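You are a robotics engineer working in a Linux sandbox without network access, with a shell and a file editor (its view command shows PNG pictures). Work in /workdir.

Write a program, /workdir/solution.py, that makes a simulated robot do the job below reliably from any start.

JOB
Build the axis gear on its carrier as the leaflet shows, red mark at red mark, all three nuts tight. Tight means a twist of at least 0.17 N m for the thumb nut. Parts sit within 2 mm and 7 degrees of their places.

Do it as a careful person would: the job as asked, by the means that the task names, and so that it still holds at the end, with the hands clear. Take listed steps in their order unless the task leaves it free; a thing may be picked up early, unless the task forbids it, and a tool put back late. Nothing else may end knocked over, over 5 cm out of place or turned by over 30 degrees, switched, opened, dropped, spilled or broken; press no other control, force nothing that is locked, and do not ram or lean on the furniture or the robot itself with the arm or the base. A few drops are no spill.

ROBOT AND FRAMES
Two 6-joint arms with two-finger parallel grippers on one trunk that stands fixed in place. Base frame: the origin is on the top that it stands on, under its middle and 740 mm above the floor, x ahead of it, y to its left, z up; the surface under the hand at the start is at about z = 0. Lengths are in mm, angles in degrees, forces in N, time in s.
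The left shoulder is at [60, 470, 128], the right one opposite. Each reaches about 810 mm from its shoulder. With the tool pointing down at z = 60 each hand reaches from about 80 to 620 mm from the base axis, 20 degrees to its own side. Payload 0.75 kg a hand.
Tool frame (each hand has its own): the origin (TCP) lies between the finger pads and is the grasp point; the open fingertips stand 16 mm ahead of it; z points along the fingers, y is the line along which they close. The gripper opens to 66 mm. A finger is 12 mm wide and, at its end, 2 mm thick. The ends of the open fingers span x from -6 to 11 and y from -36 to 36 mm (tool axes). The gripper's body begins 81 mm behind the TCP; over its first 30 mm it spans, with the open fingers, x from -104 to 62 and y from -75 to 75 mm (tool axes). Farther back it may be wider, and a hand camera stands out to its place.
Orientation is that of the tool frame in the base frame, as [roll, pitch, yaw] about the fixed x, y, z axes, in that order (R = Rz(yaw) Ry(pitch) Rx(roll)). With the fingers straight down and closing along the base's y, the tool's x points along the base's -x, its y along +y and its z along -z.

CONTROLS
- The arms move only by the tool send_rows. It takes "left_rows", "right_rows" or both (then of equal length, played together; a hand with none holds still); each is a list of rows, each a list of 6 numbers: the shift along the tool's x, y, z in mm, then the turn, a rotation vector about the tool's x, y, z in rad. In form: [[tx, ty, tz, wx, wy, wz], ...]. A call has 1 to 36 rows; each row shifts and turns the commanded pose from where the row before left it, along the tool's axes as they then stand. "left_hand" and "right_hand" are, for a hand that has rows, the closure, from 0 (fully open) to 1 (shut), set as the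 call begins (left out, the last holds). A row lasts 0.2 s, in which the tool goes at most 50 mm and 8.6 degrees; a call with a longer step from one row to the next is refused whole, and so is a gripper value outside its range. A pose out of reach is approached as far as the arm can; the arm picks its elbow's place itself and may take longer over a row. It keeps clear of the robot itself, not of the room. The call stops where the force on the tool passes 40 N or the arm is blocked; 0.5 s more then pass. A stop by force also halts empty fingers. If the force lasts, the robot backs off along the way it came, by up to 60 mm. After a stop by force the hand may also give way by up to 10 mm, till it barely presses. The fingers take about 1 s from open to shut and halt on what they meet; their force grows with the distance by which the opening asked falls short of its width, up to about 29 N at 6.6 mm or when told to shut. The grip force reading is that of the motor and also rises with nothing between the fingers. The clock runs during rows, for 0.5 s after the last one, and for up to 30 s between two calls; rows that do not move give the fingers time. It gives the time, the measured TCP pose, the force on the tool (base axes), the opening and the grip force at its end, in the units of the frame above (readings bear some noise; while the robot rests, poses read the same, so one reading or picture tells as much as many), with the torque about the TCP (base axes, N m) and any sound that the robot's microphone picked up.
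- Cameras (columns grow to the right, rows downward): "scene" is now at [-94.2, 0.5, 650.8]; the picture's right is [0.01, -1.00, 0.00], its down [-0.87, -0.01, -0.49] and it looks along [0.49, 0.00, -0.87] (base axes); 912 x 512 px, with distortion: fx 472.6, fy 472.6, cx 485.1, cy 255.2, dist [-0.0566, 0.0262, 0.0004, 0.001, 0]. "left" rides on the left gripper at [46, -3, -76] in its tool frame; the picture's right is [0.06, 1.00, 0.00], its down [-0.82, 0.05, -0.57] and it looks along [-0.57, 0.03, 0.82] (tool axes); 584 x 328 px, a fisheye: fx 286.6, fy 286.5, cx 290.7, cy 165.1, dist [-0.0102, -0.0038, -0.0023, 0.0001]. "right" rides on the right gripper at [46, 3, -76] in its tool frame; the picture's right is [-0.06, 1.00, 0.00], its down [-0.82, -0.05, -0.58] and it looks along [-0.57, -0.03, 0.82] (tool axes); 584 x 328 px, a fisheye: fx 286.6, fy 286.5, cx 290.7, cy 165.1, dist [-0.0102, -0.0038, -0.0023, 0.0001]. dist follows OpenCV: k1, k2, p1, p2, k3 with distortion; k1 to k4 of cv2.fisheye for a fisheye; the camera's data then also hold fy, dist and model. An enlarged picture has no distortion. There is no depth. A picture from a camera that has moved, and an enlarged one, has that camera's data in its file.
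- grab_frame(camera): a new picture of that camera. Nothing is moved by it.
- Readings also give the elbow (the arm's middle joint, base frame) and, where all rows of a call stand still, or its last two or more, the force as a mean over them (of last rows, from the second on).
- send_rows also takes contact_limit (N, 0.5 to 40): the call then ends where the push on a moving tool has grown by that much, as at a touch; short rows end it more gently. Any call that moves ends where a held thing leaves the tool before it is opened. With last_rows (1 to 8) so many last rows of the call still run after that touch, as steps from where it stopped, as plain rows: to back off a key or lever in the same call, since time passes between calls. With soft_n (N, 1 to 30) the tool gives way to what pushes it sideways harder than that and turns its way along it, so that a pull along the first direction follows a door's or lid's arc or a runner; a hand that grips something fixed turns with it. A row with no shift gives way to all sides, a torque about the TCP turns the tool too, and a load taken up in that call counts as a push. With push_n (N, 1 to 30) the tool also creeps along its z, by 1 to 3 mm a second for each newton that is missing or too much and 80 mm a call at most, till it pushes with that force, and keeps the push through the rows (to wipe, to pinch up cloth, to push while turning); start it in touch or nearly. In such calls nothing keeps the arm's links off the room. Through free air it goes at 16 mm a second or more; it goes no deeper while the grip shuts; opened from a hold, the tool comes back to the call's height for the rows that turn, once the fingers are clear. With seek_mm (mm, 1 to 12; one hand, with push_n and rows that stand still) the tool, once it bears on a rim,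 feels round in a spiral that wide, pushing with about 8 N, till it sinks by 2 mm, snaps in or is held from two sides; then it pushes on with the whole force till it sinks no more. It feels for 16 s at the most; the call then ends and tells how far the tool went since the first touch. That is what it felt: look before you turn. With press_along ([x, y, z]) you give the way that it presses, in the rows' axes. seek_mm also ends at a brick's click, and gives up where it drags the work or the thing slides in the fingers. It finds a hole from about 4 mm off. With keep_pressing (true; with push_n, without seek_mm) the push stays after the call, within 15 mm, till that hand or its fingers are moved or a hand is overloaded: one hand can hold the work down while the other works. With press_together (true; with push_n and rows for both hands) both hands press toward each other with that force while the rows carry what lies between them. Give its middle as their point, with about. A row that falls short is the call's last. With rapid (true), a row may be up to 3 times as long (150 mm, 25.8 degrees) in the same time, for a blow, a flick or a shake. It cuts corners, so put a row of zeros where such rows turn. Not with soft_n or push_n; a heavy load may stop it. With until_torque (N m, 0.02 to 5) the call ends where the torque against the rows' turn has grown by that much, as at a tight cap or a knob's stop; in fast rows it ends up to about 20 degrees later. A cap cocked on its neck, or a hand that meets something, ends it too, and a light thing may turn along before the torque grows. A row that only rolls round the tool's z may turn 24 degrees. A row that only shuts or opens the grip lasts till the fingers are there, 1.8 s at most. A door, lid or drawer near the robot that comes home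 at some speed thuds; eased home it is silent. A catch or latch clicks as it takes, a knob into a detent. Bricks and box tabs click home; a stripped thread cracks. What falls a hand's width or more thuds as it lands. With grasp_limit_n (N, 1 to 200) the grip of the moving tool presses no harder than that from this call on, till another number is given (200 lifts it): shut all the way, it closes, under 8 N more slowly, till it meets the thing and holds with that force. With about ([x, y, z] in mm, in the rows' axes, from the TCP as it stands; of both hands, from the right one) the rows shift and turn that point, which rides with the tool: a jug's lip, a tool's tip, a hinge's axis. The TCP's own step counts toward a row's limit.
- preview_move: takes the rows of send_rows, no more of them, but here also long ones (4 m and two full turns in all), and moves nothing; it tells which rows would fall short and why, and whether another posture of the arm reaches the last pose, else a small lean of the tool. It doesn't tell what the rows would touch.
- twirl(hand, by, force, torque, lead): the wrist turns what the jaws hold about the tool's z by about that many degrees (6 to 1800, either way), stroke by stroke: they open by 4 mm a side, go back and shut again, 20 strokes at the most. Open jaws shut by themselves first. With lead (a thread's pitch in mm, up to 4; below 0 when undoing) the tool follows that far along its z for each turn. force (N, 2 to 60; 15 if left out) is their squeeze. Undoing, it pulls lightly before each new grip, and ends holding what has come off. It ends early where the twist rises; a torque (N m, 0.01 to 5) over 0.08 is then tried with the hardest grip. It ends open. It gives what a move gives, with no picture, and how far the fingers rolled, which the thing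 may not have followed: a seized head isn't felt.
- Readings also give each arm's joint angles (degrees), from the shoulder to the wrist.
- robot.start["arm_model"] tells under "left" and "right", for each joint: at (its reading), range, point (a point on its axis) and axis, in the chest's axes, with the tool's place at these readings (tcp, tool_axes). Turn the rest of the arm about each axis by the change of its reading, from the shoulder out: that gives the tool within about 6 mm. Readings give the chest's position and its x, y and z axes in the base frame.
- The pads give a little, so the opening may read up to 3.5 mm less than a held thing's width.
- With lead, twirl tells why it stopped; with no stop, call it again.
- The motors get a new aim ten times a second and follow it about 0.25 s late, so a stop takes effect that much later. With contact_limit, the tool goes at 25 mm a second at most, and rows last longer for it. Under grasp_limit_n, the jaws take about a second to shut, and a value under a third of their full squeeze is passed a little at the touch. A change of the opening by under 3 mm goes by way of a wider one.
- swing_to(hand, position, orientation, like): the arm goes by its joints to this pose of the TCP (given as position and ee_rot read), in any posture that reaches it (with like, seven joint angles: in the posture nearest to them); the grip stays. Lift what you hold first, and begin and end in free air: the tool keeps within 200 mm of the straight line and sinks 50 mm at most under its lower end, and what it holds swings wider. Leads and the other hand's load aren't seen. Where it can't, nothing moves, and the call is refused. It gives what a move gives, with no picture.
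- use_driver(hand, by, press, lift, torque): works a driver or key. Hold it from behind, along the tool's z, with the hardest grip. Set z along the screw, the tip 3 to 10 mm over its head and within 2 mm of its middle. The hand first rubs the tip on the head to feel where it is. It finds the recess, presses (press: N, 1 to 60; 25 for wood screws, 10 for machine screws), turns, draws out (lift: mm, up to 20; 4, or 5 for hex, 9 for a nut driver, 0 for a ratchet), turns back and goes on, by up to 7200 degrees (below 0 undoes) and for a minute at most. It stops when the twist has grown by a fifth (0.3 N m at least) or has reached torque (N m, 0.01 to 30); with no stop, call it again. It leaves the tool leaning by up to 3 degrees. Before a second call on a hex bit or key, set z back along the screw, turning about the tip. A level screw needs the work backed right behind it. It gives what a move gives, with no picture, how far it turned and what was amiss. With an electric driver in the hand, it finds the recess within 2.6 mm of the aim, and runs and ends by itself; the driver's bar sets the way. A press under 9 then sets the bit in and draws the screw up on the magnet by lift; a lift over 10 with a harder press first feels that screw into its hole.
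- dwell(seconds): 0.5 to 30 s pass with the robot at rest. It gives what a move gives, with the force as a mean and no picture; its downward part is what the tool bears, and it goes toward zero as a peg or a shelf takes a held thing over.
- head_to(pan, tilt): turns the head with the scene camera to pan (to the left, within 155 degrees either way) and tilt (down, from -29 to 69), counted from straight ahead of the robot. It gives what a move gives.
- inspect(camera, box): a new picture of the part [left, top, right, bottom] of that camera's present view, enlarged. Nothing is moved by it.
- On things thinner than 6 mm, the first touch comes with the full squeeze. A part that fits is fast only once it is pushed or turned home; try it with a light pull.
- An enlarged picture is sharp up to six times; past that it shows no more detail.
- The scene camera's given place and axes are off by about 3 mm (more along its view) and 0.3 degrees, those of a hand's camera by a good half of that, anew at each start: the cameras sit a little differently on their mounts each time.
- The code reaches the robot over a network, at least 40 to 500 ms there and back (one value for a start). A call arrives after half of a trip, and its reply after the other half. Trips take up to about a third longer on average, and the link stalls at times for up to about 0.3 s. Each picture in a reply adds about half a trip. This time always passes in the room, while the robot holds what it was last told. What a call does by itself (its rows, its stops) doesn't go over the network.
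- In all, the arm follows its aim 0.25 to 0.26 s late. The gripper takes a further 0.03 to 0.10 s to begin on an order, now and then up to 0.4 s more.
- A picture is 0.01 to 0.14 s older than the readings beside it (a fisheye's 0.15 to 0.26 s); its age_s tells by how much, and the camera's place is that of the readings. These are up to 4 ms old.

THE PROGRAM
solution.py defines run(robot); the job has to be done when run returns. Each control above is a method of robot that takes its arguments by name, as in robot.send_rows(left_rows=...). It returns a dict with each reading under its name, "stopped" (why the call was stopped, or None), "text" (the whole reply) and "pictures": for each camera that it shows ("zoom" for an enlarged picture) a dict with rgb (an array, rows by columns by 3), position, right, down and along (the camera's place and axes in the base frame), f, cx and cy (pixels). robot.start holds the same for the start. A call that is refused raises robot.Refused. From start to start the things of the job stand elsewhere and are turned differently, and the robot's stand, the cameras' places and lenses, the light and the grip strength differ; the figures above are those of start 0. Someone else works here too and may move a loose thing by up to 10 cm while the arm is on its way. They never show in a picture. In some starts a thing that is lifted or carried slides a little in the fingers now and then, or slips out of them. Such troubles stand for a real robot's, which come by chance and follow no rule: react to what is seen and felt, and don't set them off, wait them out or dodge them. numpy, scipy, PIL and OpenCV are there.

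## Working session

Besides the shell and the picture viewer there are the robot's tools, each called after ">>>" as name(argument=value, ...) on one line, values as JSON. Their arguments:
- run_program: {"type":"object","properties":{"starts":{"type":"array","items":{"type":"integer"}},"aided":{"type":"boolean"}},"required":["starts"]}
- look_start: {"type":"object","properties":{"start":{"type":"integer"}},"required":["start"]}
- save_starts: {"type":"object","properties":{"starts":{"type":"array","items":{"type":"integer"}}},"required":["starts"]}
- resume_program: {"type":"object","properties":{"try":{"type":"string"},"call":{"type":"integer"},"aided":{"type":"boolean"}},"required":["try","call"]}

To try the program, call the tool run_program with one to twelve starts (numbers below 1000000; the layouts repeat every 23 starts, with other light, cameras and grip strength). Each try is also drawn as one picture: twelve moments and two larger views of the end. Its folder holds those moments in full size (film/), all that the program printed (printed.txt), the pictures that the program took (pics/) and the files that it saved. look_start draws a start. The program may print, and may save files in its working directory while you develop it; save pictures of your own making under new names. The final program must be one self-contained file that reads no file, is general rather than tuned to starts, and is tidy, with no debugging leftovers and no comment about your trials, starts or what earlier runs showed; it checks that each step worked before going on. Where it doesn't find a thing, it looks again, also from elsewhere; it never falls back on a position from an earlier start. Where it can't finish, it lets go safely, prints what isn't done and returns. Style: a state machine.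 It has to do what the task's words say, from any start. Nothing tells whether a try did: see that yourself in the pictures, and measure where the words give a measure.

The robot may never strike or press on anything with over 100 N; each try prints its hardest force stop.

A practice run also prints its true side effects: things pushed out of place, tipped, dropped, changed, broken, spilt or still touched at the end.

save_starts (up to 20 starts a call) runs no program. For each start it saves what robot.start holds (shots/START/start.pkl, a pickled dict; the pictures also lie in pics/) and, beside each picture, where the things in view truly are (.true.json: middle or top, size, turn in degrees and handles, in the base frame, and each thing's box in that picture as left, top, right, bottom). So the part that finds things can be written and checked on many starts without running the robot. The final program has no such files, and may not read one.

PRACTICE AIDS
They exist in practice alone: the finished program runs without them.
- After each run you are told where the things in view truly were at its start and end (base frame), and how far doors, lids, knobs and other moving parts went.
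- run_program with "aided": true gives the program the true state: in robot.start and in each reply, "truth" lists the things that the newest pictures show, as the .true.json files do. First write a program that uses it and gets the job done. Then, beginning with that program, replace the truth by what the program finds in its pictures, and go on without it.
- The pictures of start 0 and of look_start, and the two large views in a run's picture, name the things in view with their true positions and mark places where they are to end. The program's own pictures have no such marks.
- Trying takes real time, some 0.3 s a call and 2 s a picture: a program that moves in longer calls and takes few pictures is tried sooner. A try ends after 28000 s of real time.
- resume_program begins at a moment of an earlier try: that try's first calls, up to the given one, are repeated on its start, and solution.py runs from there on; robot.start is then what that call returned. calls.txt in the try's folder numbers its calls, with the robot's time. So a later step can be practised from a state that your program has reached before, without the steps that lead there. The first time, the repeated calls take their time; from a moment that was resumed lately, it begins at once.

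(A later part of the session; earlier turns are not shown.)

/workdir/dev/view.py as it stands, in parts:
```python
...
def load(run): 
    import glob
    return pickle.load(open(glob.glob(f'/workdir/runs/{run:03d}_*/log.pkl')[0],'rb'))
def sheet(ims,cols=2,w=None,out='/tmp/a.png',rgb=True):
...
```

```bash
cd /workdir; cat dev/m0.py dev/kin.py dev/probe.py dev/view.py dev/bundle.py dev/t3.py; cat solution.py
```

```text
from core import *
def dee(r,flat,centre=(0,0)):
    p=circle(r); p[:,1]=np.maximum(p[:,1],-flat); return p+centre
def square(h): return np.array([[-h,-h],[h,-h],[h,h],[-h,h]],float)
def base(g):
    s=Shape(3.0)
    s.edge(square(80),g['zp'],'plate_t'); s.edge(square(80),0,'plate_b'); s.slab(square(80),0,g['zp'])
    s.edge(circle(68),g['zd'],'disc_t'); s.slab(circle(68),g['zp'],g['zd'])
    s.edge(circle(41),g['zb']-1,'boss_o'); s.edge(circle(40),g['zb'],'boss_i'); s.slab(circle(41),g['zd'],g['zb']-1);s.slab(circle(40),g['zb']-2,g['zb'])
    for c in square(68):
        s.edge(circle(4,c),g['zp']+3,'screw'); s.slab(circle(4,c),g['zp'],g['zp']+3)
    s.spacing=2
    for a in (0,120,240):
        c=heading(a)*g['R']
        s.edge(circle(3,c),g['zs'],'stud_t'); s.wall(circle(4,c),g['zb'],g['zs']-1,'stud_w'); s.slab(circle(4,c),g['zb'],g['zs']-1)
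    s.edge(dee(5.5,4),g['zh'],'shaft_t'); s.wall(dee(5.5,4),g['zb'],g['zh'],'shaft_w'); s.slab(dee(5.5,4),g['zb'],g['zh'])
    return s
G=dict(zp=6,zd=12,zb=29,R=28.5,zs=82,zh=78)
from core import *
UA=np.hypot(300,60); OFF=np.degrees(np.arctan2(60,300))
def Rz(a): return turn([0,0,a])
def Ry(a): return turn([0,a,0])
def fk(h,q):
    s=1 if h=='right' else -1
    R1=Rz(s*q[0]); R3=R1@Ry(q[1]+q[2]); R=R3@Rz(s*q[3])@Ry(q[4])@Rz(s*q[5])
    return frame(np.array([60,-470*s,128])+R1@Ry(q[1]+OFF)@UP*UA+R3@UP*300+R@UP*200,R)
def ik(h,T,near6=0):
    s=1 if h=='right' else -1
    w=T[:3,3]-200*T[:3,2]-[60,-470*s,128]; d=norm(w)
    c=(d*d-UA*UA-300**2)/(2*UA*300)
    if c>1: return None
    e=np.arccos(c); a=np.arctan2(norm(w[:2]),w[2])-np.arctan2(300*np.sin(e),UA+300*np.cos(e))
    q1=bearing(w); q2=np.degrees(a)-OFF; q3=np.degrees(e)+OFF
    W=(Rz(q1)@Ry(q2+q3)).T@T[:3,:3]
    q4=bearing(W[:,2]); q5=np.degrees(np.arccos(W[2,2])); q6=bearing([-W[2,0],W[2,1]])
    return np.array([s*q1,q2,q3,s*q4,q5,near6+wrap(s*q6-near6)])
def rpose(r,h): return frame(r[h+'_position'],Rotation.from_euler('xyz',r[h+'_ee_rot'],degrees=True).as_matrix())
def joints(r,h):
    q0=np.array(r[h+'_joint angles'])[[0,1,3,4,5,6]]; T=rpose(r,h); F=fk(h,q0)
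    J=np.stack([step_between(F,fk(h,q0+d))/.01 for d in np.eye(6)*.01],1)
    W=np.array([1,1,1,1,1,1.])
    return q0+np.linalg.lstsq(np.vstack([J*W[:,None],np.eye(6)]),np.r_[step_between(F,T)*W,np.zeros(6)],rcond=None)[0]
import numpy as np, cv2, pickle, time, os, sys
from scipy.spatial.transform import Rotation as Rot
def pose(r,h):
    T=np.eye(4); T[:3,:3]=Rot.from_euler('xyz',r[h+'_ee_rot'],degrees=True).as_matrix(); T[:3,3]=r[h+'_position']; return T
def mk(p,yaw=0,tilt=(0,0)):
    T=np.eye(4); T[:3,:3]=(Rot.from_rotvec(np.radians([tilt[0],tilt[1],0]))*Rot.from_euler('z',yaw,degrees=True)).as_matrix()@np.diag([-1,1,-1.]); T[:3,3]=p; return T
def rows(A,B,step=30,rs=6):
    rv=Rot.from_matrix(A[:3,:3].T@B[:3,:3]).as_rotvec(); d=B[:3,3]-A[:3,3]
    n=int(max(1,np.ceil(np.linalg.norm(d)/step),np.ceil(np.degrees(np.linalg.norm(rv))/rs)))
    out=[];R=A[:3,:3]
    for i in range(n):
        out.append([*map(float,R.T@d/n),*map(float,rv/n)]); R=R@Rot.from_rotvec(rv/n).as_matrix()
    return out
class P:
    def __init__(s,robot):
        s.robot=robot; s.cmd={h:pose(robot.start,h) for h in ('left','right')}; s.log=[dict(kind='start',r=robot.start)]; s.last=robot.start
    def go(s,h,T,hold=0,quiet=False,step=30,**k):
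        r=s.robot.send_rows(**{h+'_rows':(rows(s.cmd[h],T,step)+[[0.]*6]*hold)[:36]},**k); s.cmd[h]=T; s.last=r
        M=pose(r,h)
        if not quiet: print(h,'cmd',T[:3,3].round(1),'err',(M[:3,3]-T[:3,3]).round(1),np.degrees(Rot.from_matrix(M[:3,:3]@T[:3,:3].T).as_rotvec()).round(1),r['stopped'],r['t'],r[h+'_joint angles'],r[h+'_contact_force'],r[h+'_grip_width'])
        s.log.append(dict(kind='go',h=h,T=T,r=r)); return r
    def pic(s,cam,box=None,tag=''):
        r=s.robot.grab_frame(camera=cam) if box is None else s.robot.inspect(camera=cam,box=[float(b) for b in box])
        p=r['pictures'][cam if box is None else 'zoom']
        s.log.append(dict(kind='pic',cam=cam,box=box,pic=p,r=s.last,tag=tag,keys=list(r))); return p
    def zoom_at(s,X,half=60,tag=''):
        c=s.robot.start['pictures']['scene']; d=np.array(X)-c['position']; z=d@c['along']
        u=c['cx']+c['f']*(d@c['right'])/z; v=c['cy']+c['f']*(d@c['down'])/z; w=half*c['f']/z
        return s.pic('scene',[max(0,u-w*1.77),max(0,v-w),min(912,u+w*1.77),min(512,v+w)],tag)
    def save(s): pickle.dump(s.log,open('log.pkl','wb'))
def path(p,h,Ts,**k):
    out=[];A=p.cmd[h]
    for B in Ts:
        out+=rows(A,B,45,8); A=B
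    r=p.robot.send_rows(**{h+'_rows':out},**k); p.cmd[h]=A; p.last=r; p.log.append(dict(kind='go',h=h,T=A,r=r)); return r
def hand_zoom(p,h,X,rad,tag=''):
    import core,kin
    v=core.View(p.robot.start['pictures'][h]); C=core.inv(pose(p.robot.start,h))@v.T
    v.T=pose(p.last,h)@C
    u=v.project(np.array(X,float)); w=rad*v.focal[0]/np.linalg.norm(X-v.T[:3,3])
    return p.pic(h,[max(0,u[0]-w),max(0,u[1]-w),min(584,u[0]+w),min(328,u[1]+w)],tag)
import numpy as np, cv2, pickle
def load(run): 
    import glob
    return pickle.load(open(glob.glob(f'/workdir/runs/{run:03d}_*/log.pkl')[0],'rb'))
def sheet(ims,cols=2,w=None,out='/tmp/a.png',rgb=True):
    ims=[im[:,:,::-1] if rgb else im for im in ims]
    if w: ims=[cv2.resize(im,(w,int(im.shape[0]*w/im.shape[1])),interpolation=cv2.INTER_AREA if w<im.shape[1] else cv2.INTER_CUBIC) for im in ims]
    W=max(i.shape[1] for i in ims); R=[]
    for j in range(0,len(ims),cols):
        row=ims[j:j+cols]; H=max(i.shape[0] for i in row); o=np.zeros((H,W*cols,3),np.uint8)
        for k,i in enumerate(row): o[:i.shape[0],k*W:k*W+i.shape[1]]=i
        R.append(o)
    cv2.imwrite(out,np.vstack(R))
from core import *
def bundle(items, free, width=0.6, spread=(5,5,5,3,3,3)):
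    """items: (view, bodies, T, others). free: list of (name, 'r'|'z'). returns offsets"""
    n=len(free); H=np.eye(n)*1e-3; b=np.zeros(n); stats={}
    for v,B,T,oth in items:
        p,t=v.visible_edges(B,T,oth); names,nr=v.last
        J,r,clear,tol=Fit.match(v,p,t,T,width)
        px,_,normal=v.across(carry(T,p),t@T[:3,:3].T)
        K=np.zeros((len(p),n))
        for j,(nm,kind) in enumerate(free):
            sel=np.isin(names,nm.split('+'))
            d=nr if kind=='r' else np.tile(UP,(len(p),1)) if kind=='z' else unit(p*[1,1,0]) if kind=='R' else np.tile(np.eye(3)['xy'.index(kind)],(len(p),1))
            K[:,j]=sel*((v.project(carry(T,p+0.01*d))-px)*normal).sum(1)/0.01
        w=clear/(1+(r/tol)**2)**2/tol**2
        A=J.T@(J*w[:,None])+np.diag(1/np.array(spread,float)**2); C=J.T@(K*w[:,None]); Ai=np.linalg.inv(A)
        H+=K.T@(K*w[:,None])-C.T@Ai@C; b+=K.T@(w*r)-C.T@Ai@(J.T@(w*r))
        for nm in set(names): stats.setdefault(nm,[]).extend(clear[names==nm]/(1+(r/tol)[names==nm]**2)**2)
    x=np.linalg.solve(H,b); sd=np.sqrt(np.diag(np.linalg.inv(H)))
    for f,a,s in zip(free,x,sd): print(f,round(a,2),'+-',round(s,2),end='; ')
    print(); print({str(k):round(float(np.mean(s)),2) for k,s in stats.items()})
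    return x
from core import *; import pickle
from scipy.optimize import least_squares
np.set_printoptions(suppress=True,linewidth=200,precision=2)
AM,TB,out=pickle.load(open('/tmp/cal5.pkl','rb'))
IDX=[0,1,3,4,5,6]
def fk(m,q,full=False):
    T=frame([0,0,128]); A=[];
    for j,i in enumerate(IDX):
        ax=unit(m['axis'][i]); pt=np.array(m['point'][i]); R=turn(ax*(q[j]-m['at'][i]))
        A.append((T[:3,:3]@ax,carry(T,pt)))
        T=T@frame(pt-R@pt,R)
    T=T@frame(m['tcp'],Rotation.from_matrix(np.array(m['tool_axes']).T).as_matrix())
    return (T,A) if full else T
def pose(r,h): return frame(r[h+'_position'],Rotation.from_euler('xyz',r[h+'_ee_rot'],degrees=True).as_matrix())
if __name__=='__main__':
  for h in ('right','left'):
    m=AM[h]; D=[o for o in out if o[0]==h]
    E=np.array([step_between(fk(m,np.array(o[1][h+'_joint angles'])[IDX]),pose(o[1],h)) for o in D]); print('fk err',E.mean(0),E.std(0))
    C=[inv(pose(o[1],h))@o[2] for o in D]; print('cam',C[0][:3,3],np.std([step_between(C[0],c) for c in C],0))
    # per-sample equivalent joint error
    for o in D:
        q=np.array(o[1][h+'_joint angles'])[IDX]; Tt=o[3]@inv(C[0]); 
        s=least_squares(lambda d:step_between(fk(m,q+d)@inv(fk(m,q))@pose(o[1],h),Tt),np.zeros(6))
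        print(q,s.x,'tcp err',Tt[:3,3]-pose(o[1],h)[:3,3],'tool',step_between(pose(o[1],h),Tt))
    def res(x):
        R=[]
        for o in D:
            q=np.array(o[1][h+'_joint angles'])[IDX]
            T=nudge(TB,x[12:18])@inv(TB)@fk(m,q+x[:6])@inv(fk(m,q))@nudge(o[2],x[6:12])
            Tt=T@inv(C[0]); R.append(step_between(Tt,o[3]@inv(C[0]))*[1,1,1,3,3,3])
        return np.r_[np.ravel(R),x[6:9]/2,x[9:12]/.3,x[12:15]/3,x[15:]/.3,x[:6]/5]
    s=least_squares(res,np.zeros(18)); print(s.x); print(res(s.x)[:-18].reshape(-1,6).std(0)/[1,1,1,3,3,3])
import sys; sys.path.insert(0,'/workdir/dev')
from probe import *
from kin import *
np.set_printoptions(suppress=True,linewidth=200,precision=2)
def run(robot):
    p=P(robot); t0=time.time()
    park={'left':mk([250,420,260]),'right':mk([250,-420,260])}
    for h in park: p.go(h,park[h],quiet=True)
    def look(h,name,X,rad,views):
        X=np.array(X,float)
        for yaw,up,back in views:
            T=mk(X+[0,0,up]-heading(yaw)*back,yaw)
            assert ik(h,T) is not None,(name,yaw)
            A=p.cmd[h].copy(); A[2,3]=max(A[2,3],110); B=T.copy(); B[2,3]=max(B[2,3],110)
            path(p,h,[A,B]); p.go(h,T,hold=1,quiet=True)
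            hand_zoom(p,h,X,rad,name)
    look('left','ring',[350,157,15],85,[(0,120,40),(-60,110,10),(-120,110,60),(50,100,60)])
    look('left','black',[471,213,5],24,[(0,50,0),(-70,50,-20),(-140,50,20),(60,50,20)])
    look('left','red',[452,343,5],62,[(0,90,20),(-80,90,0),(-160,90,40),(70,80,40)])
    look('left','pin',[243,87,26],36,[(0,60,10),(-70,60,30),(-140,60,-10),(50,55,50)])
    look('left','gold',[409,-5,5],24,[(-50,85,30),(-20,85,30)])
    p.go('left',mk([300,200,180],0),quiet=True)
    p.go('left',park['left'],quiet=True)
    look('right','cover',[451,-180,10],52,[(0,80,20),(70,80,0),(140,80,40),(-50,80,30)])
    look('right','sleeve',[378,-181,18],30,[(0,60,20),(80,55,10),(170,55,30),(-70,55,40)])
    look('right','nut',[305,-432,14],32,[(0,55,10),(80,50,-10),(170,50,30),(-70,45,45)])
    p.go('right',mk([290,-230,110],0),quiet=True)
    for c in (0,.25,.5,.75,.9,1):
        p.go('right',p.cmd['right'],hold=5,right_hand=c,quiet=True)
        p.pic('right',tag='fing'); p.pic('right',[182,40,402,260],tag='fingz')
    p.go('right',mk([290,-230,250],0),quiet=True,right_hand=0.5)
    for roll in (90,135,180,225,270,315,360):
        R=turn([0,0,roll-180]); 
        ax=np.array([[0,0,1],[0,-1,0],[1,0,0.]]).T
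        T=frame([230,-40,330],turn([0,0,90])@ax@R)
        r=robot.swing_to(hand='right',position=T[:3,3].tolist(),orientation=Rotation.from_matrix(T[:3,:3]).as_euler('xyz',degrees=True).tolist()); p.last=r; print(r['right_joint angles'],r['right_position'])
        p.zoom_at(T[:3,3]-T[:3,2]*55,100,'side')
    p.save(); print(time.time()-t0)
```

```bash
cd /workdir; ls shots/0 shots/0/pics start0/pics pics | head -60; cat shots/0/pics/*scene.true.json | head -c 3000; cat dev/t5.py
```

```text
pics:

shots/0:
pics
start.pkl

shots/0/pics:
000_left.json
000_left.png
000_left.true.json
000_right.json
000_right.png
000_right.true.json
000_scene.json
000_scene.png
000_scene.true.json

start0/pics:
000_left.json
000_left.png
000_right.json
000_right.png
000_scene.json
000_scene.png
{"time_s": 0.0, "things": [{"name": "pin ring", "centre": [350.0, 157.0, 13.0], "size": [136.0, 136.0, 25.0], "yaw": -92.0, "tilt": 0, "foot_top_z": [0.0, 25.0], "box": [346, 173, 432, 250]}, {"name": "gold cam", "centre": [409.0, -5.0, 5.0], "size": [26.0, 26.0, 10.0], "yaw": -87.0, "tilt": 0, "foot_top_z": [0.0, 10.0], "box": [481, 177, 497, 193]}, {"name": "blue disc", "centre": [122.0, 256.0, 5.0], "size": [89.0, 97.0, 10.0], "yaw": -166.0, "tilt": 0, "foot_top_z": [0.0, 10.0], "box": [269, 313, 340, 379]}, {"name": "black cam", "centre": [471.0, 213.0, 5.0], "size": [26.0, 26.0, 10.0], "yaw": 81.0, "tilt": 0, "foot_top_z": [0.0, 10.0], "box": [358, 149, 374, 164]}, {"name": "red disc", "centre": [452.0, 343.0, 5.0], "size": [97.0, 89.0, 10.0], "yaw": 131.0, "tilt": 0, "foot_top_z": [0.0, 10.0], "box": [265, 143, 319, 189]}, {"name": "ring pin", "centre": [191.0, -48.0, 24.0], "size": [12.0, 12.0, 48.0], "yaw": -143.0, "tilt": 0, "foot_top_z": [0.0, 48.0], "box": [513, 287, 523, 308]}, {"name":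 "ring pin", "centre": [92.0, -285.0, 24.0], "size": [12.0, 12.0, 48.0], "yaw": -79.0, "tilt": 0, "foot_top_z": [0.0, 48.0], "box": [684, 354, 705, 373]}, {"name": "ring pin", "centre": [416.0, -45.0, 24.0], "size": [12.0, 12.0, 48.0], "yaw": 2.0, "tilt": 0, "foot_top_z": [0.0, 48.0], "box": [508, 163, 517, 186]}, {"name": "ring pin", "centre": [412.0, -426.0, 24.0], "size": [12.0, 12.0, 48.0], "yaw": 140.0, "tilt": 0, "foot_top_z": [0.0, 48.0], "box": [727, 168, 747, 190]}, {"name": "ring pin", "centre": [436.0, 48.0, 24.0], "size": [12.0, 12.0, 48.0], "yaw": -29.0, "tilt": 0, "foot_top_z": [0.0, 48.0], "box": [453, 153, 462, 176]}, {"name": "ring pin", "centre": [243.0, 87.0, 24.0], "size": [12.0, 12.0, 48.0], "yaw": -102.0, "tilt": 0, "foot_top_z": [0.0, 48.0], "box": [422, 253, 433, 275]}, {"name": "ring pin", "centre": [184.0, -89.0, 24.0], "size": [12.0, 12.0, 48.0], "yaw": -43.0, "tilt": 0, "foot_top_z": [0.0, 48.0], "box": [541, 292, 553, 312]}, {"name": "roller sleeve", "centre": [378.0, -181.0, 17.0], "size": [14.0, 14.0, 34.0], "yaw": -111.0, "tilt": 0, "foot_top_z": [0.0, 34.0], "box": [589, 187, 601, 205]}, {"name": "roller sleeve", "centre": [114.0, 67.0, 17.0], "size": [14.0, 14.0, 34.0], "yaw": -53.0, "tilt": 0, "foot_top_z": [0.0, 34.0], "box": [429, 341, 442, 358]}, {"name": "roller sleeve", "centre": [159.0, -362.0, 17.0], "size": [14.0, 14.0, 34.0], "yaw": 165.0, "tilt": 0, "foot_top_z": [0.0, 34.0], "box": [725, 311, 746, 329]}, {"name": "carrier cover", "centre": [451.0, -180.0, 11.0], "size": [70.0, 64.0, 21.0], "yaw": -66.0, "tilt": 0, "foot_top_z": [0.0, 21.0], "box": [575, 153, 612, 186]}]}from view import *; from kin import *
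from scipy.optimize import least_squares
np.set_printoptions(suppress=True,precision=2)
L=load(8); P=[l for l in L if l['kind']=='pic']
Z=[p for p in P if p['tag']=='fingz']; s=L[0]['r']
C=inv(rpose(s,'right'))@View(s['pictures']['right']).T; print(C)
v=View(Z[0]['pic']); v.T=nudge(C,[0.14,-0.85,-2.12,-0.27,0.16,0.11]); W=[p['r']['right_grip_width'] for p in Z]
def tri(name,sg,obs):
    r=least_squares(lambda X:np.ravel([v.project(X+[0,sg*W[k]/2,0])-u for k,u in obs.items()]),np.zeros(3)); print(name,r.x,np.abs(r.fun).max())
tri('L front',-1,{0:(63,206),1:(116,203),2:(173,200),3:(229,196),4:(268,194)})
tri('L back',-1,{0:(78,262),1:(130,260),2:(184,256),3:(234,252),4:(269,250)})
tri('L apex',-1,{0:(24,305),1:(85,302),2:(148,298),3:(209,297),4:(249,296)})
tri('L knee',-1,{3:(75,366),4:(151,362),5:(210,360)})
tri('R front',1,{0:(512,180),1:(457,183),2:(398,186),3:(343,189)})
tri('R back',1,{0:(503,240),1:(450,243),2:(396,246),3:(343,248)})
tri('R apex',1,{0:(558,277),1:(495,281),2:(430,285),3:(367,289)})
tri('R knee',1,{3:(487,346),4:(406,349),5:(345,352)})
# side views with grid
S=[p for p in P if p['tag']=='side']
dq=np.array([0.59,-0.05,0.07,-2.31,2.24,-1.06])
ims=[]
for k,plane in ((1,0),(3,1)):
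    p=S[k]; w=View(p['pic']); q=joints(p['r'],'right'); T=fk('right',q+dq); T[:3,3]+=[4.4,4.3,-1.2]
    im=cv2.resize(((w.rgb/255.)**.5*255).astype(np.uint8),None,fx=2,fy=2,interpolation=cv2.INTER_CUBIC)
    off=0 if plane==0 else (16.5 if (inv(T)@np.r_[w.T[:3,3],1])[1]>0 else -16.5)
    print(inv(T)@np.r_[w.T[:3,3],1])
    def pt(a,z): return tuple(((w.project(carry(T,[off,a,z] if plane==0 else [a,off,z]))+.5)*2).astype(int))
    for z in range(-140,21,10): cv2.line(im,pt(-80,z),pt(80,z),(255,255,0) if z%50 else (255,0,0),1)
    for a in range(-80,81,10): cv2.line(im,pt(a,-140),pt(a,20),(255,255,0) if a%50 else (255,0,0),1); cv2.putText(im,str(a),pt(a,28),0,.5,(0,0,255),2)
    ims.append(im[:,380:1400])
sheet(ims,2)
```

View /workdir/start0/pics/000_scene.png

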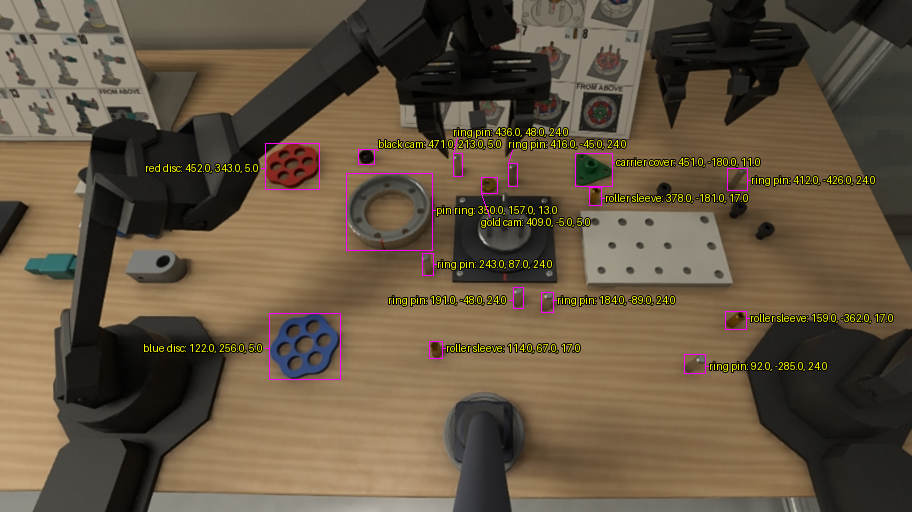

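```bash
cd /workdir; ls runs/003_start4 runs/003_start4/pics runs/004_start4 | head -80; cd dev; python -c "
from view import *
L=load(8); P=[l for l in L if l['kind']=='pic']
print([(i,p['tag']) for i,p in enumerate(P)])
sheet([p['pic']['rgb'] for p in P if p['tag'] in('ring','black','cover')][:12],4,w=480)
"
```

```text
runs/003_start4:
calls.txt
film
film.png
pics
printed.txt
solution.py
z0.png
z1.png
z10.png
z2.png
z3.png
z4.png
z5.png
z6.png
z7.png
z8.png
z9.png

runs/003_start4/pics:
000_left.json
000_left.png
000_right.json
000_right.png
000_scene.json
000_scene.png
001_zoom.json
001_zoom.png
002_zoom.json
002_zoom.png
003_zoom.json
003_zoom.png
004_zoom.json
004_zoom.png
005_zoom.json
005_zoom.png
006_zoom.json
006_zoom.png
007_zoom.json
007_zoom.png
008_zoom.json
008_zoom.png
009_zoom.json
009_zoom.png
010_zoom.json
010_zoom.png
011_zoom.json
011_zoom.png

runs/004_start4:
calls.txt
film
film.png
pics
printed.txt
solution.py
[(0, 'ring'), (1, 'ring'), (2, 'ring'), (3, 'ring'), (4, 'black'), (5, 'black'), (6, 'black'), (7, 'black'), (8, 'red'), (9, 'red'), (10, 'red'), (11, 'red'), (12, 'pin'), (13, 'pin'), (14, 'pin'), (15, 'pin'), (16, 'gold'), (17, 'gold'), (18, 'cover'), (19, 'cover'), (20, 'cover'), (21, 'cover'), (22, 'sleeve'), (23, 'sleeve'), (24, 'sleeve'), (25, 'sleeve'), (26, 'nut'), (27, 'nut'), (28, 'nut'), (29, 'nut'), (30, 'fing'), (31, 'fingz'), (32, 'fing'), (33, 'fingz'), (34, 'fing'), (35, 'fingz'), (36, 'fing'), (37, 'fingz'), (38, 'fing'), (39, 'fingz'), (40, 'fing'), (41, 'fingz'), (42, 'side'), (43, 'side'), (44, 'side'), (45, 'side'), (46, 'side'), (47, 'side'), (48, 'side')]
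```

View /tmp/a.png

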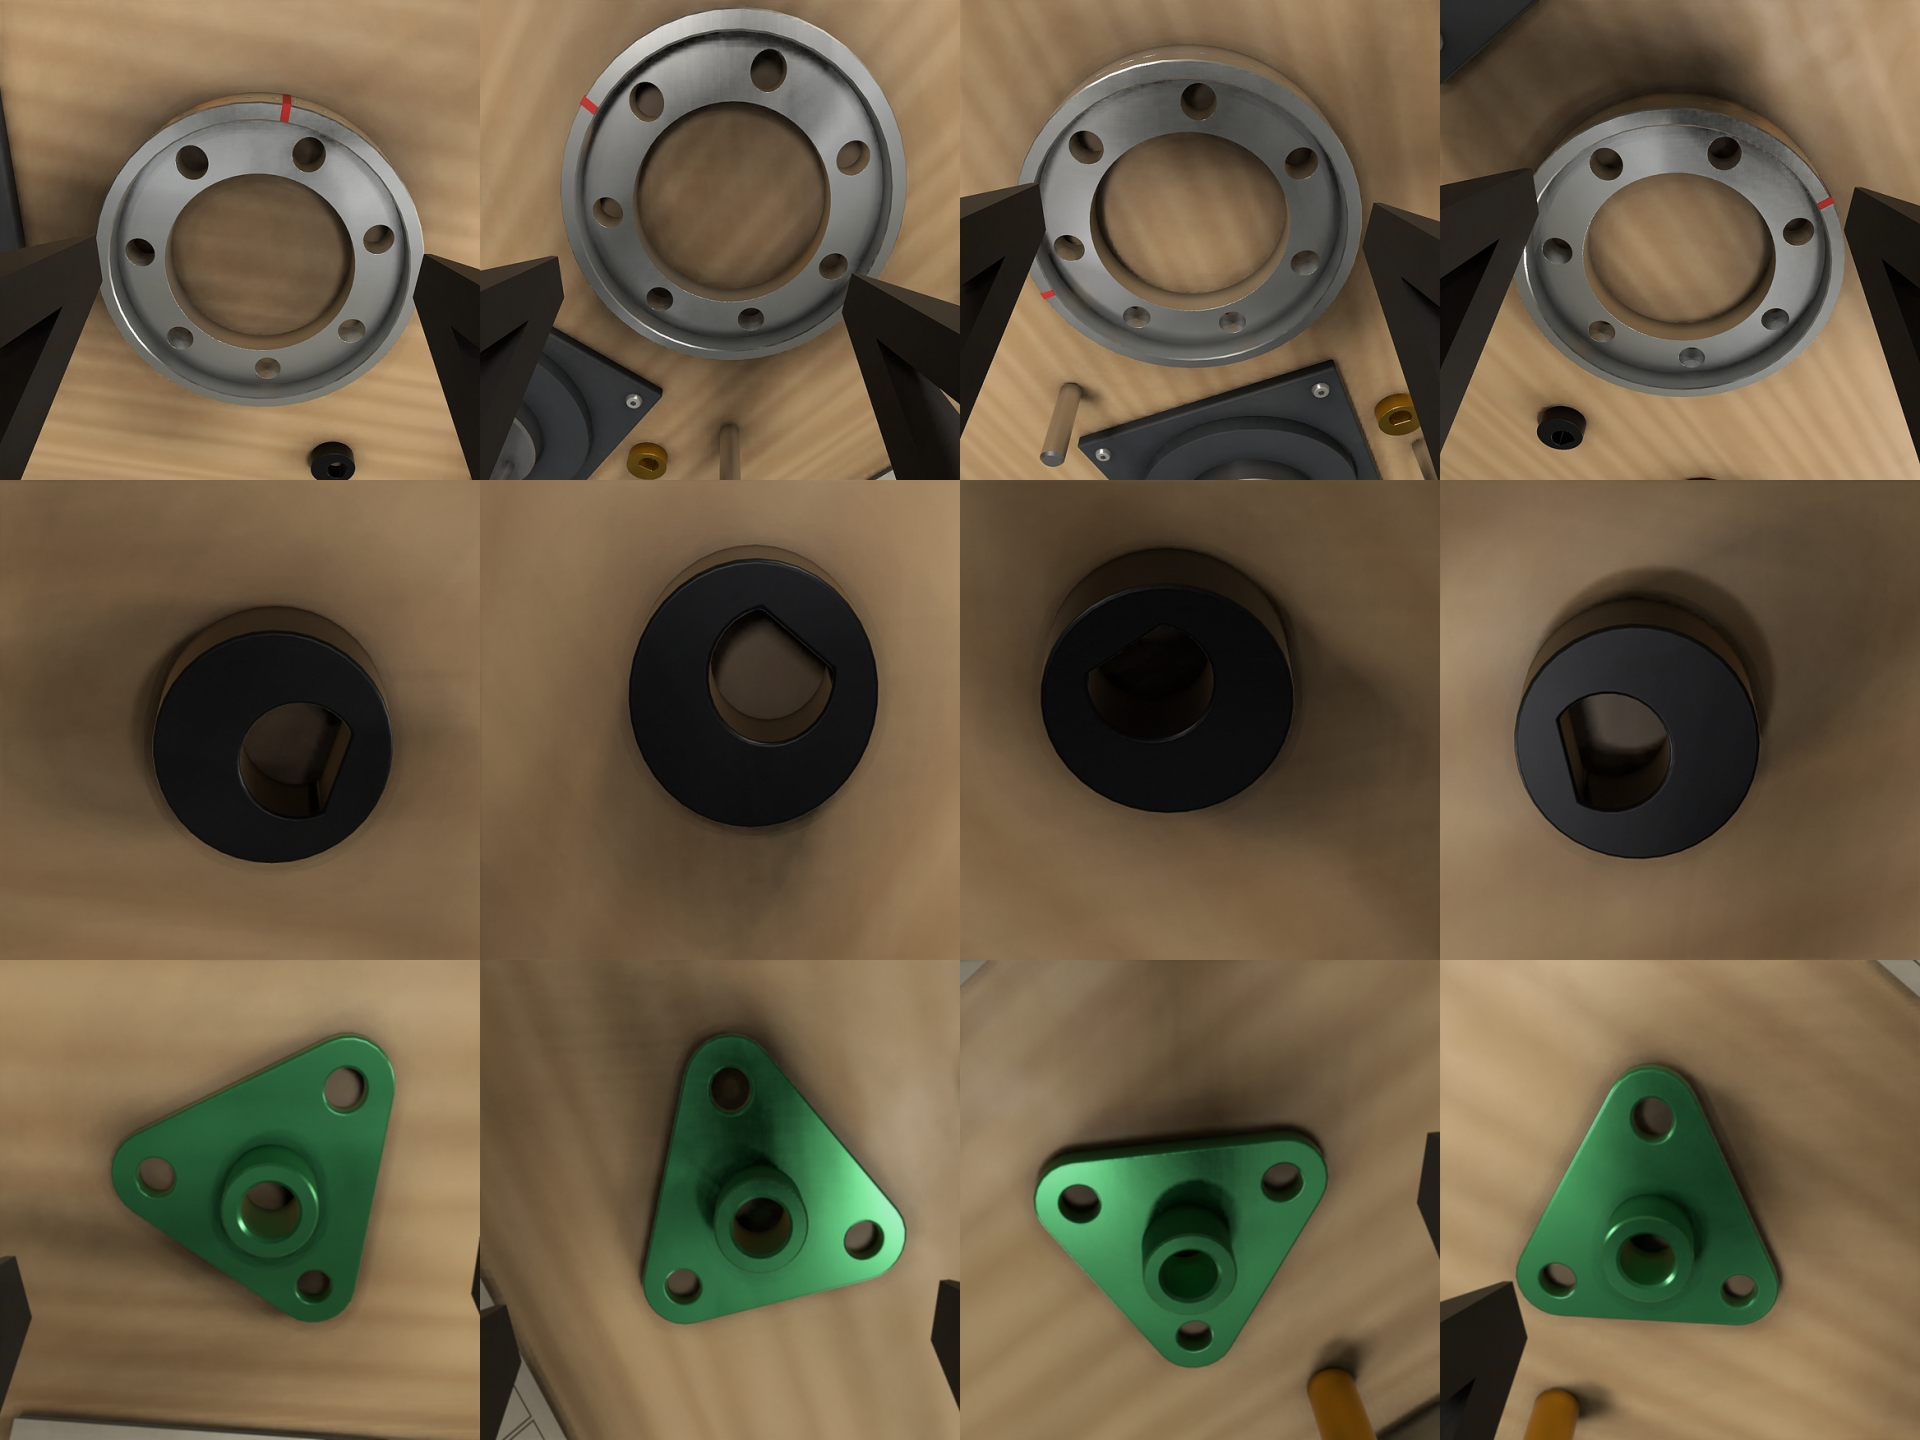

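```bash
cd /workdir/dev; python -c "
from view import *
ims=[cv2.imread(f'/workdir/runs/003_start4/z{i}.png') for i in range(11)]
print([i.shape for i in ims])
sheet(ims,3,w=640,rgb=False)
"
```

```text
[(514, 912, 3), (514, 912, 3), (514, 912, 3), (514, 912, 3), (514, 912, 3), (514, 912, 3), (514, 912, 3), (514, 912, 3), (514, 912, 3), (514, 912, 3), (514, 912, 3)]
```

View /tmp/a.png

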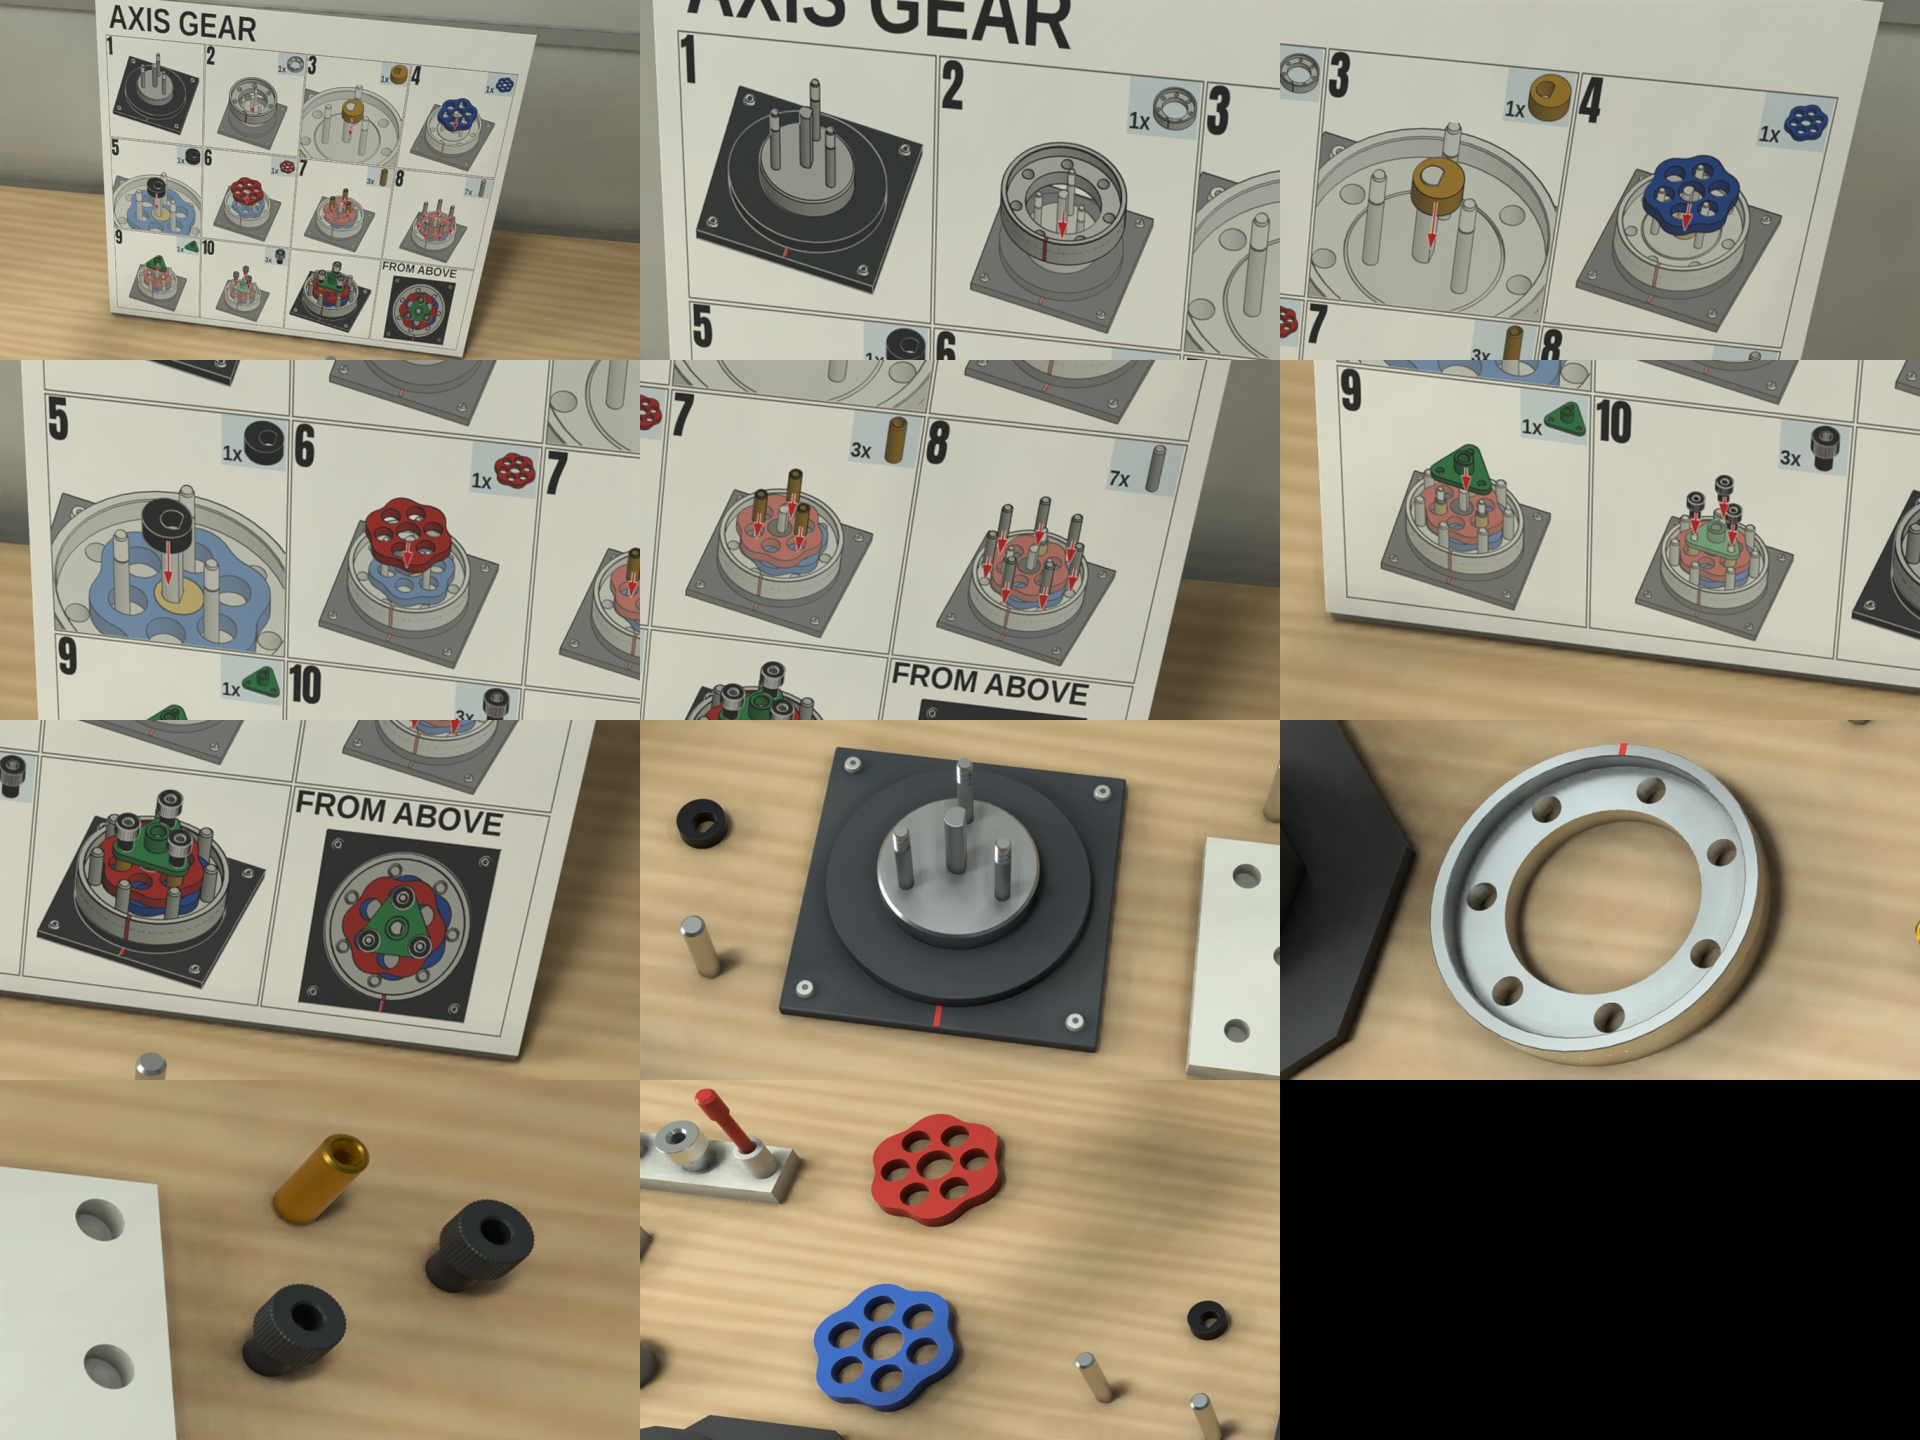

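```bash
mkdir -p /workdir/src; cd /workdir; df -h . | tail -1; du -sh runs; python - <<'E'
import pickle,numpy as np
for k in (0,1,2,7,13):
    s=pickle.load(open(f'shots/{k}/start.pkl','rb'))
    c=s['pictures']['scene']
    print(k,s['chest position'],s['head pan, tilt'],np.round(c['position']),c['f'],c['rgb'].shape,s['pictures']['left']['f'],s['pictures']['left']['rgb'].shape,np.round(s['arm_model']['left']['point'][1],1), s['left_position'],s['right_position'])
print(list(s)); print({k:v for k,v in c.items() if k!='rgb'})
E
cat runs/008_start0/calls.txt | sed -n '1,6p' | cut -c1-300; ls runs/008_start0/pics | head -12; cat runs/008_start0/pics/001_zoom.json
```

```text
/dev/vda        252G  1.7G   80G   3% /
178M	runs
0 [0.1, 0.0, 127.9] [0.5, 60.7] [-94.   0. 651.] 472.6 (512, 912, 3) 286.6 (328, 584, 3) [ 60. 470.   0.] [288.2, 13.5, 242.6] [331.8, -253.6, 244.6]
1 [-0.2, -0.0, 127.9] [3.7, 60.4] [-94.   4. 651.] 374.1 (512, 912, 3) 286.6 (328, 584, 3) [ 60. 470.   0.] [330.7, 123.7, 243.2] [319.6, -149.2, 243.4]
2 [-0.0, -0.1, 127.8] [11.5, 58.9] [-94.  13. 653.] 419.4 (512, 912, 3) 286.6 (328, 584, 3) [ 60. 470.   0.] [324.3, 264.0, 244.7] [286.4, -27.4, 242.0]
7 [0.1, 0.1, 128.2] [12.7, 63.5] [-99.  14. 648.] 362.1 (512, 912, 3) 286.6 (328, 584, 3) [ 60. 470.   0.] [309.3, 172.0, 243.7] [342.8, -78.7, 242.3]
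13 [0.1, -0.1, 127.9] [-13.6, 60.7] [-96. -16. 651.] 353.8 (512, 912, 3) 286.6 (328, 584, 3) [ 60. 470.   0.] [272.4, 97.0, 279.1] [299.6, -187.4, 244.5]
['stopped', 'text', 't', 'left_position', 'left_ee_rot', 'left_contact_force', 'left_torque', 'left_grip_width', 'left_grip_force', 'left_joint angles', 'left_elbow', 'right_position', 'right_ee_rot', 'right_contact_force', 'right_torque', 'right_grip_width', 'right_grip_force', 'right_joint angles', 'right_elbow', 'chest position', 'chest axes', 'head pan, tilt', 'pictures', 'arm_model']
{'position': array([-96. , -15.5, 650.7]), 'right': array([-0.2349, -0.972 ,  0.    ]), 'down': array([-0.8479,  0.2049, -0.489 ]), 'along': array([ 0.4753, -0.1149, -0.8723]), 'f': 353.8, 'cx': 485.1, 'cy': 255.2, 'fy': 353.8, 'dist': array([-0.0566,  0.0262,  0.0004,  0.001 ,  0.    ]), 'model': 'radial', 'age_s': 0.039}
1 3.5 s send_rows
2 5.5 s send_rows
3 7.7 s send_rows
4 8.8 s send_rows
5 8.8 s inspect
6 11.3 s send_rows
000_left.json
000_left.png
000_right.json
000_right.png
000_scene.json
000_scene.png
006_zoom.json
006_zoom.png
010_zoom.json
010_zoom.png
013_zoom.json
013_zoom.pngcat: runs/008_start0/pics/001_zoom.json: No such file or directory
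```

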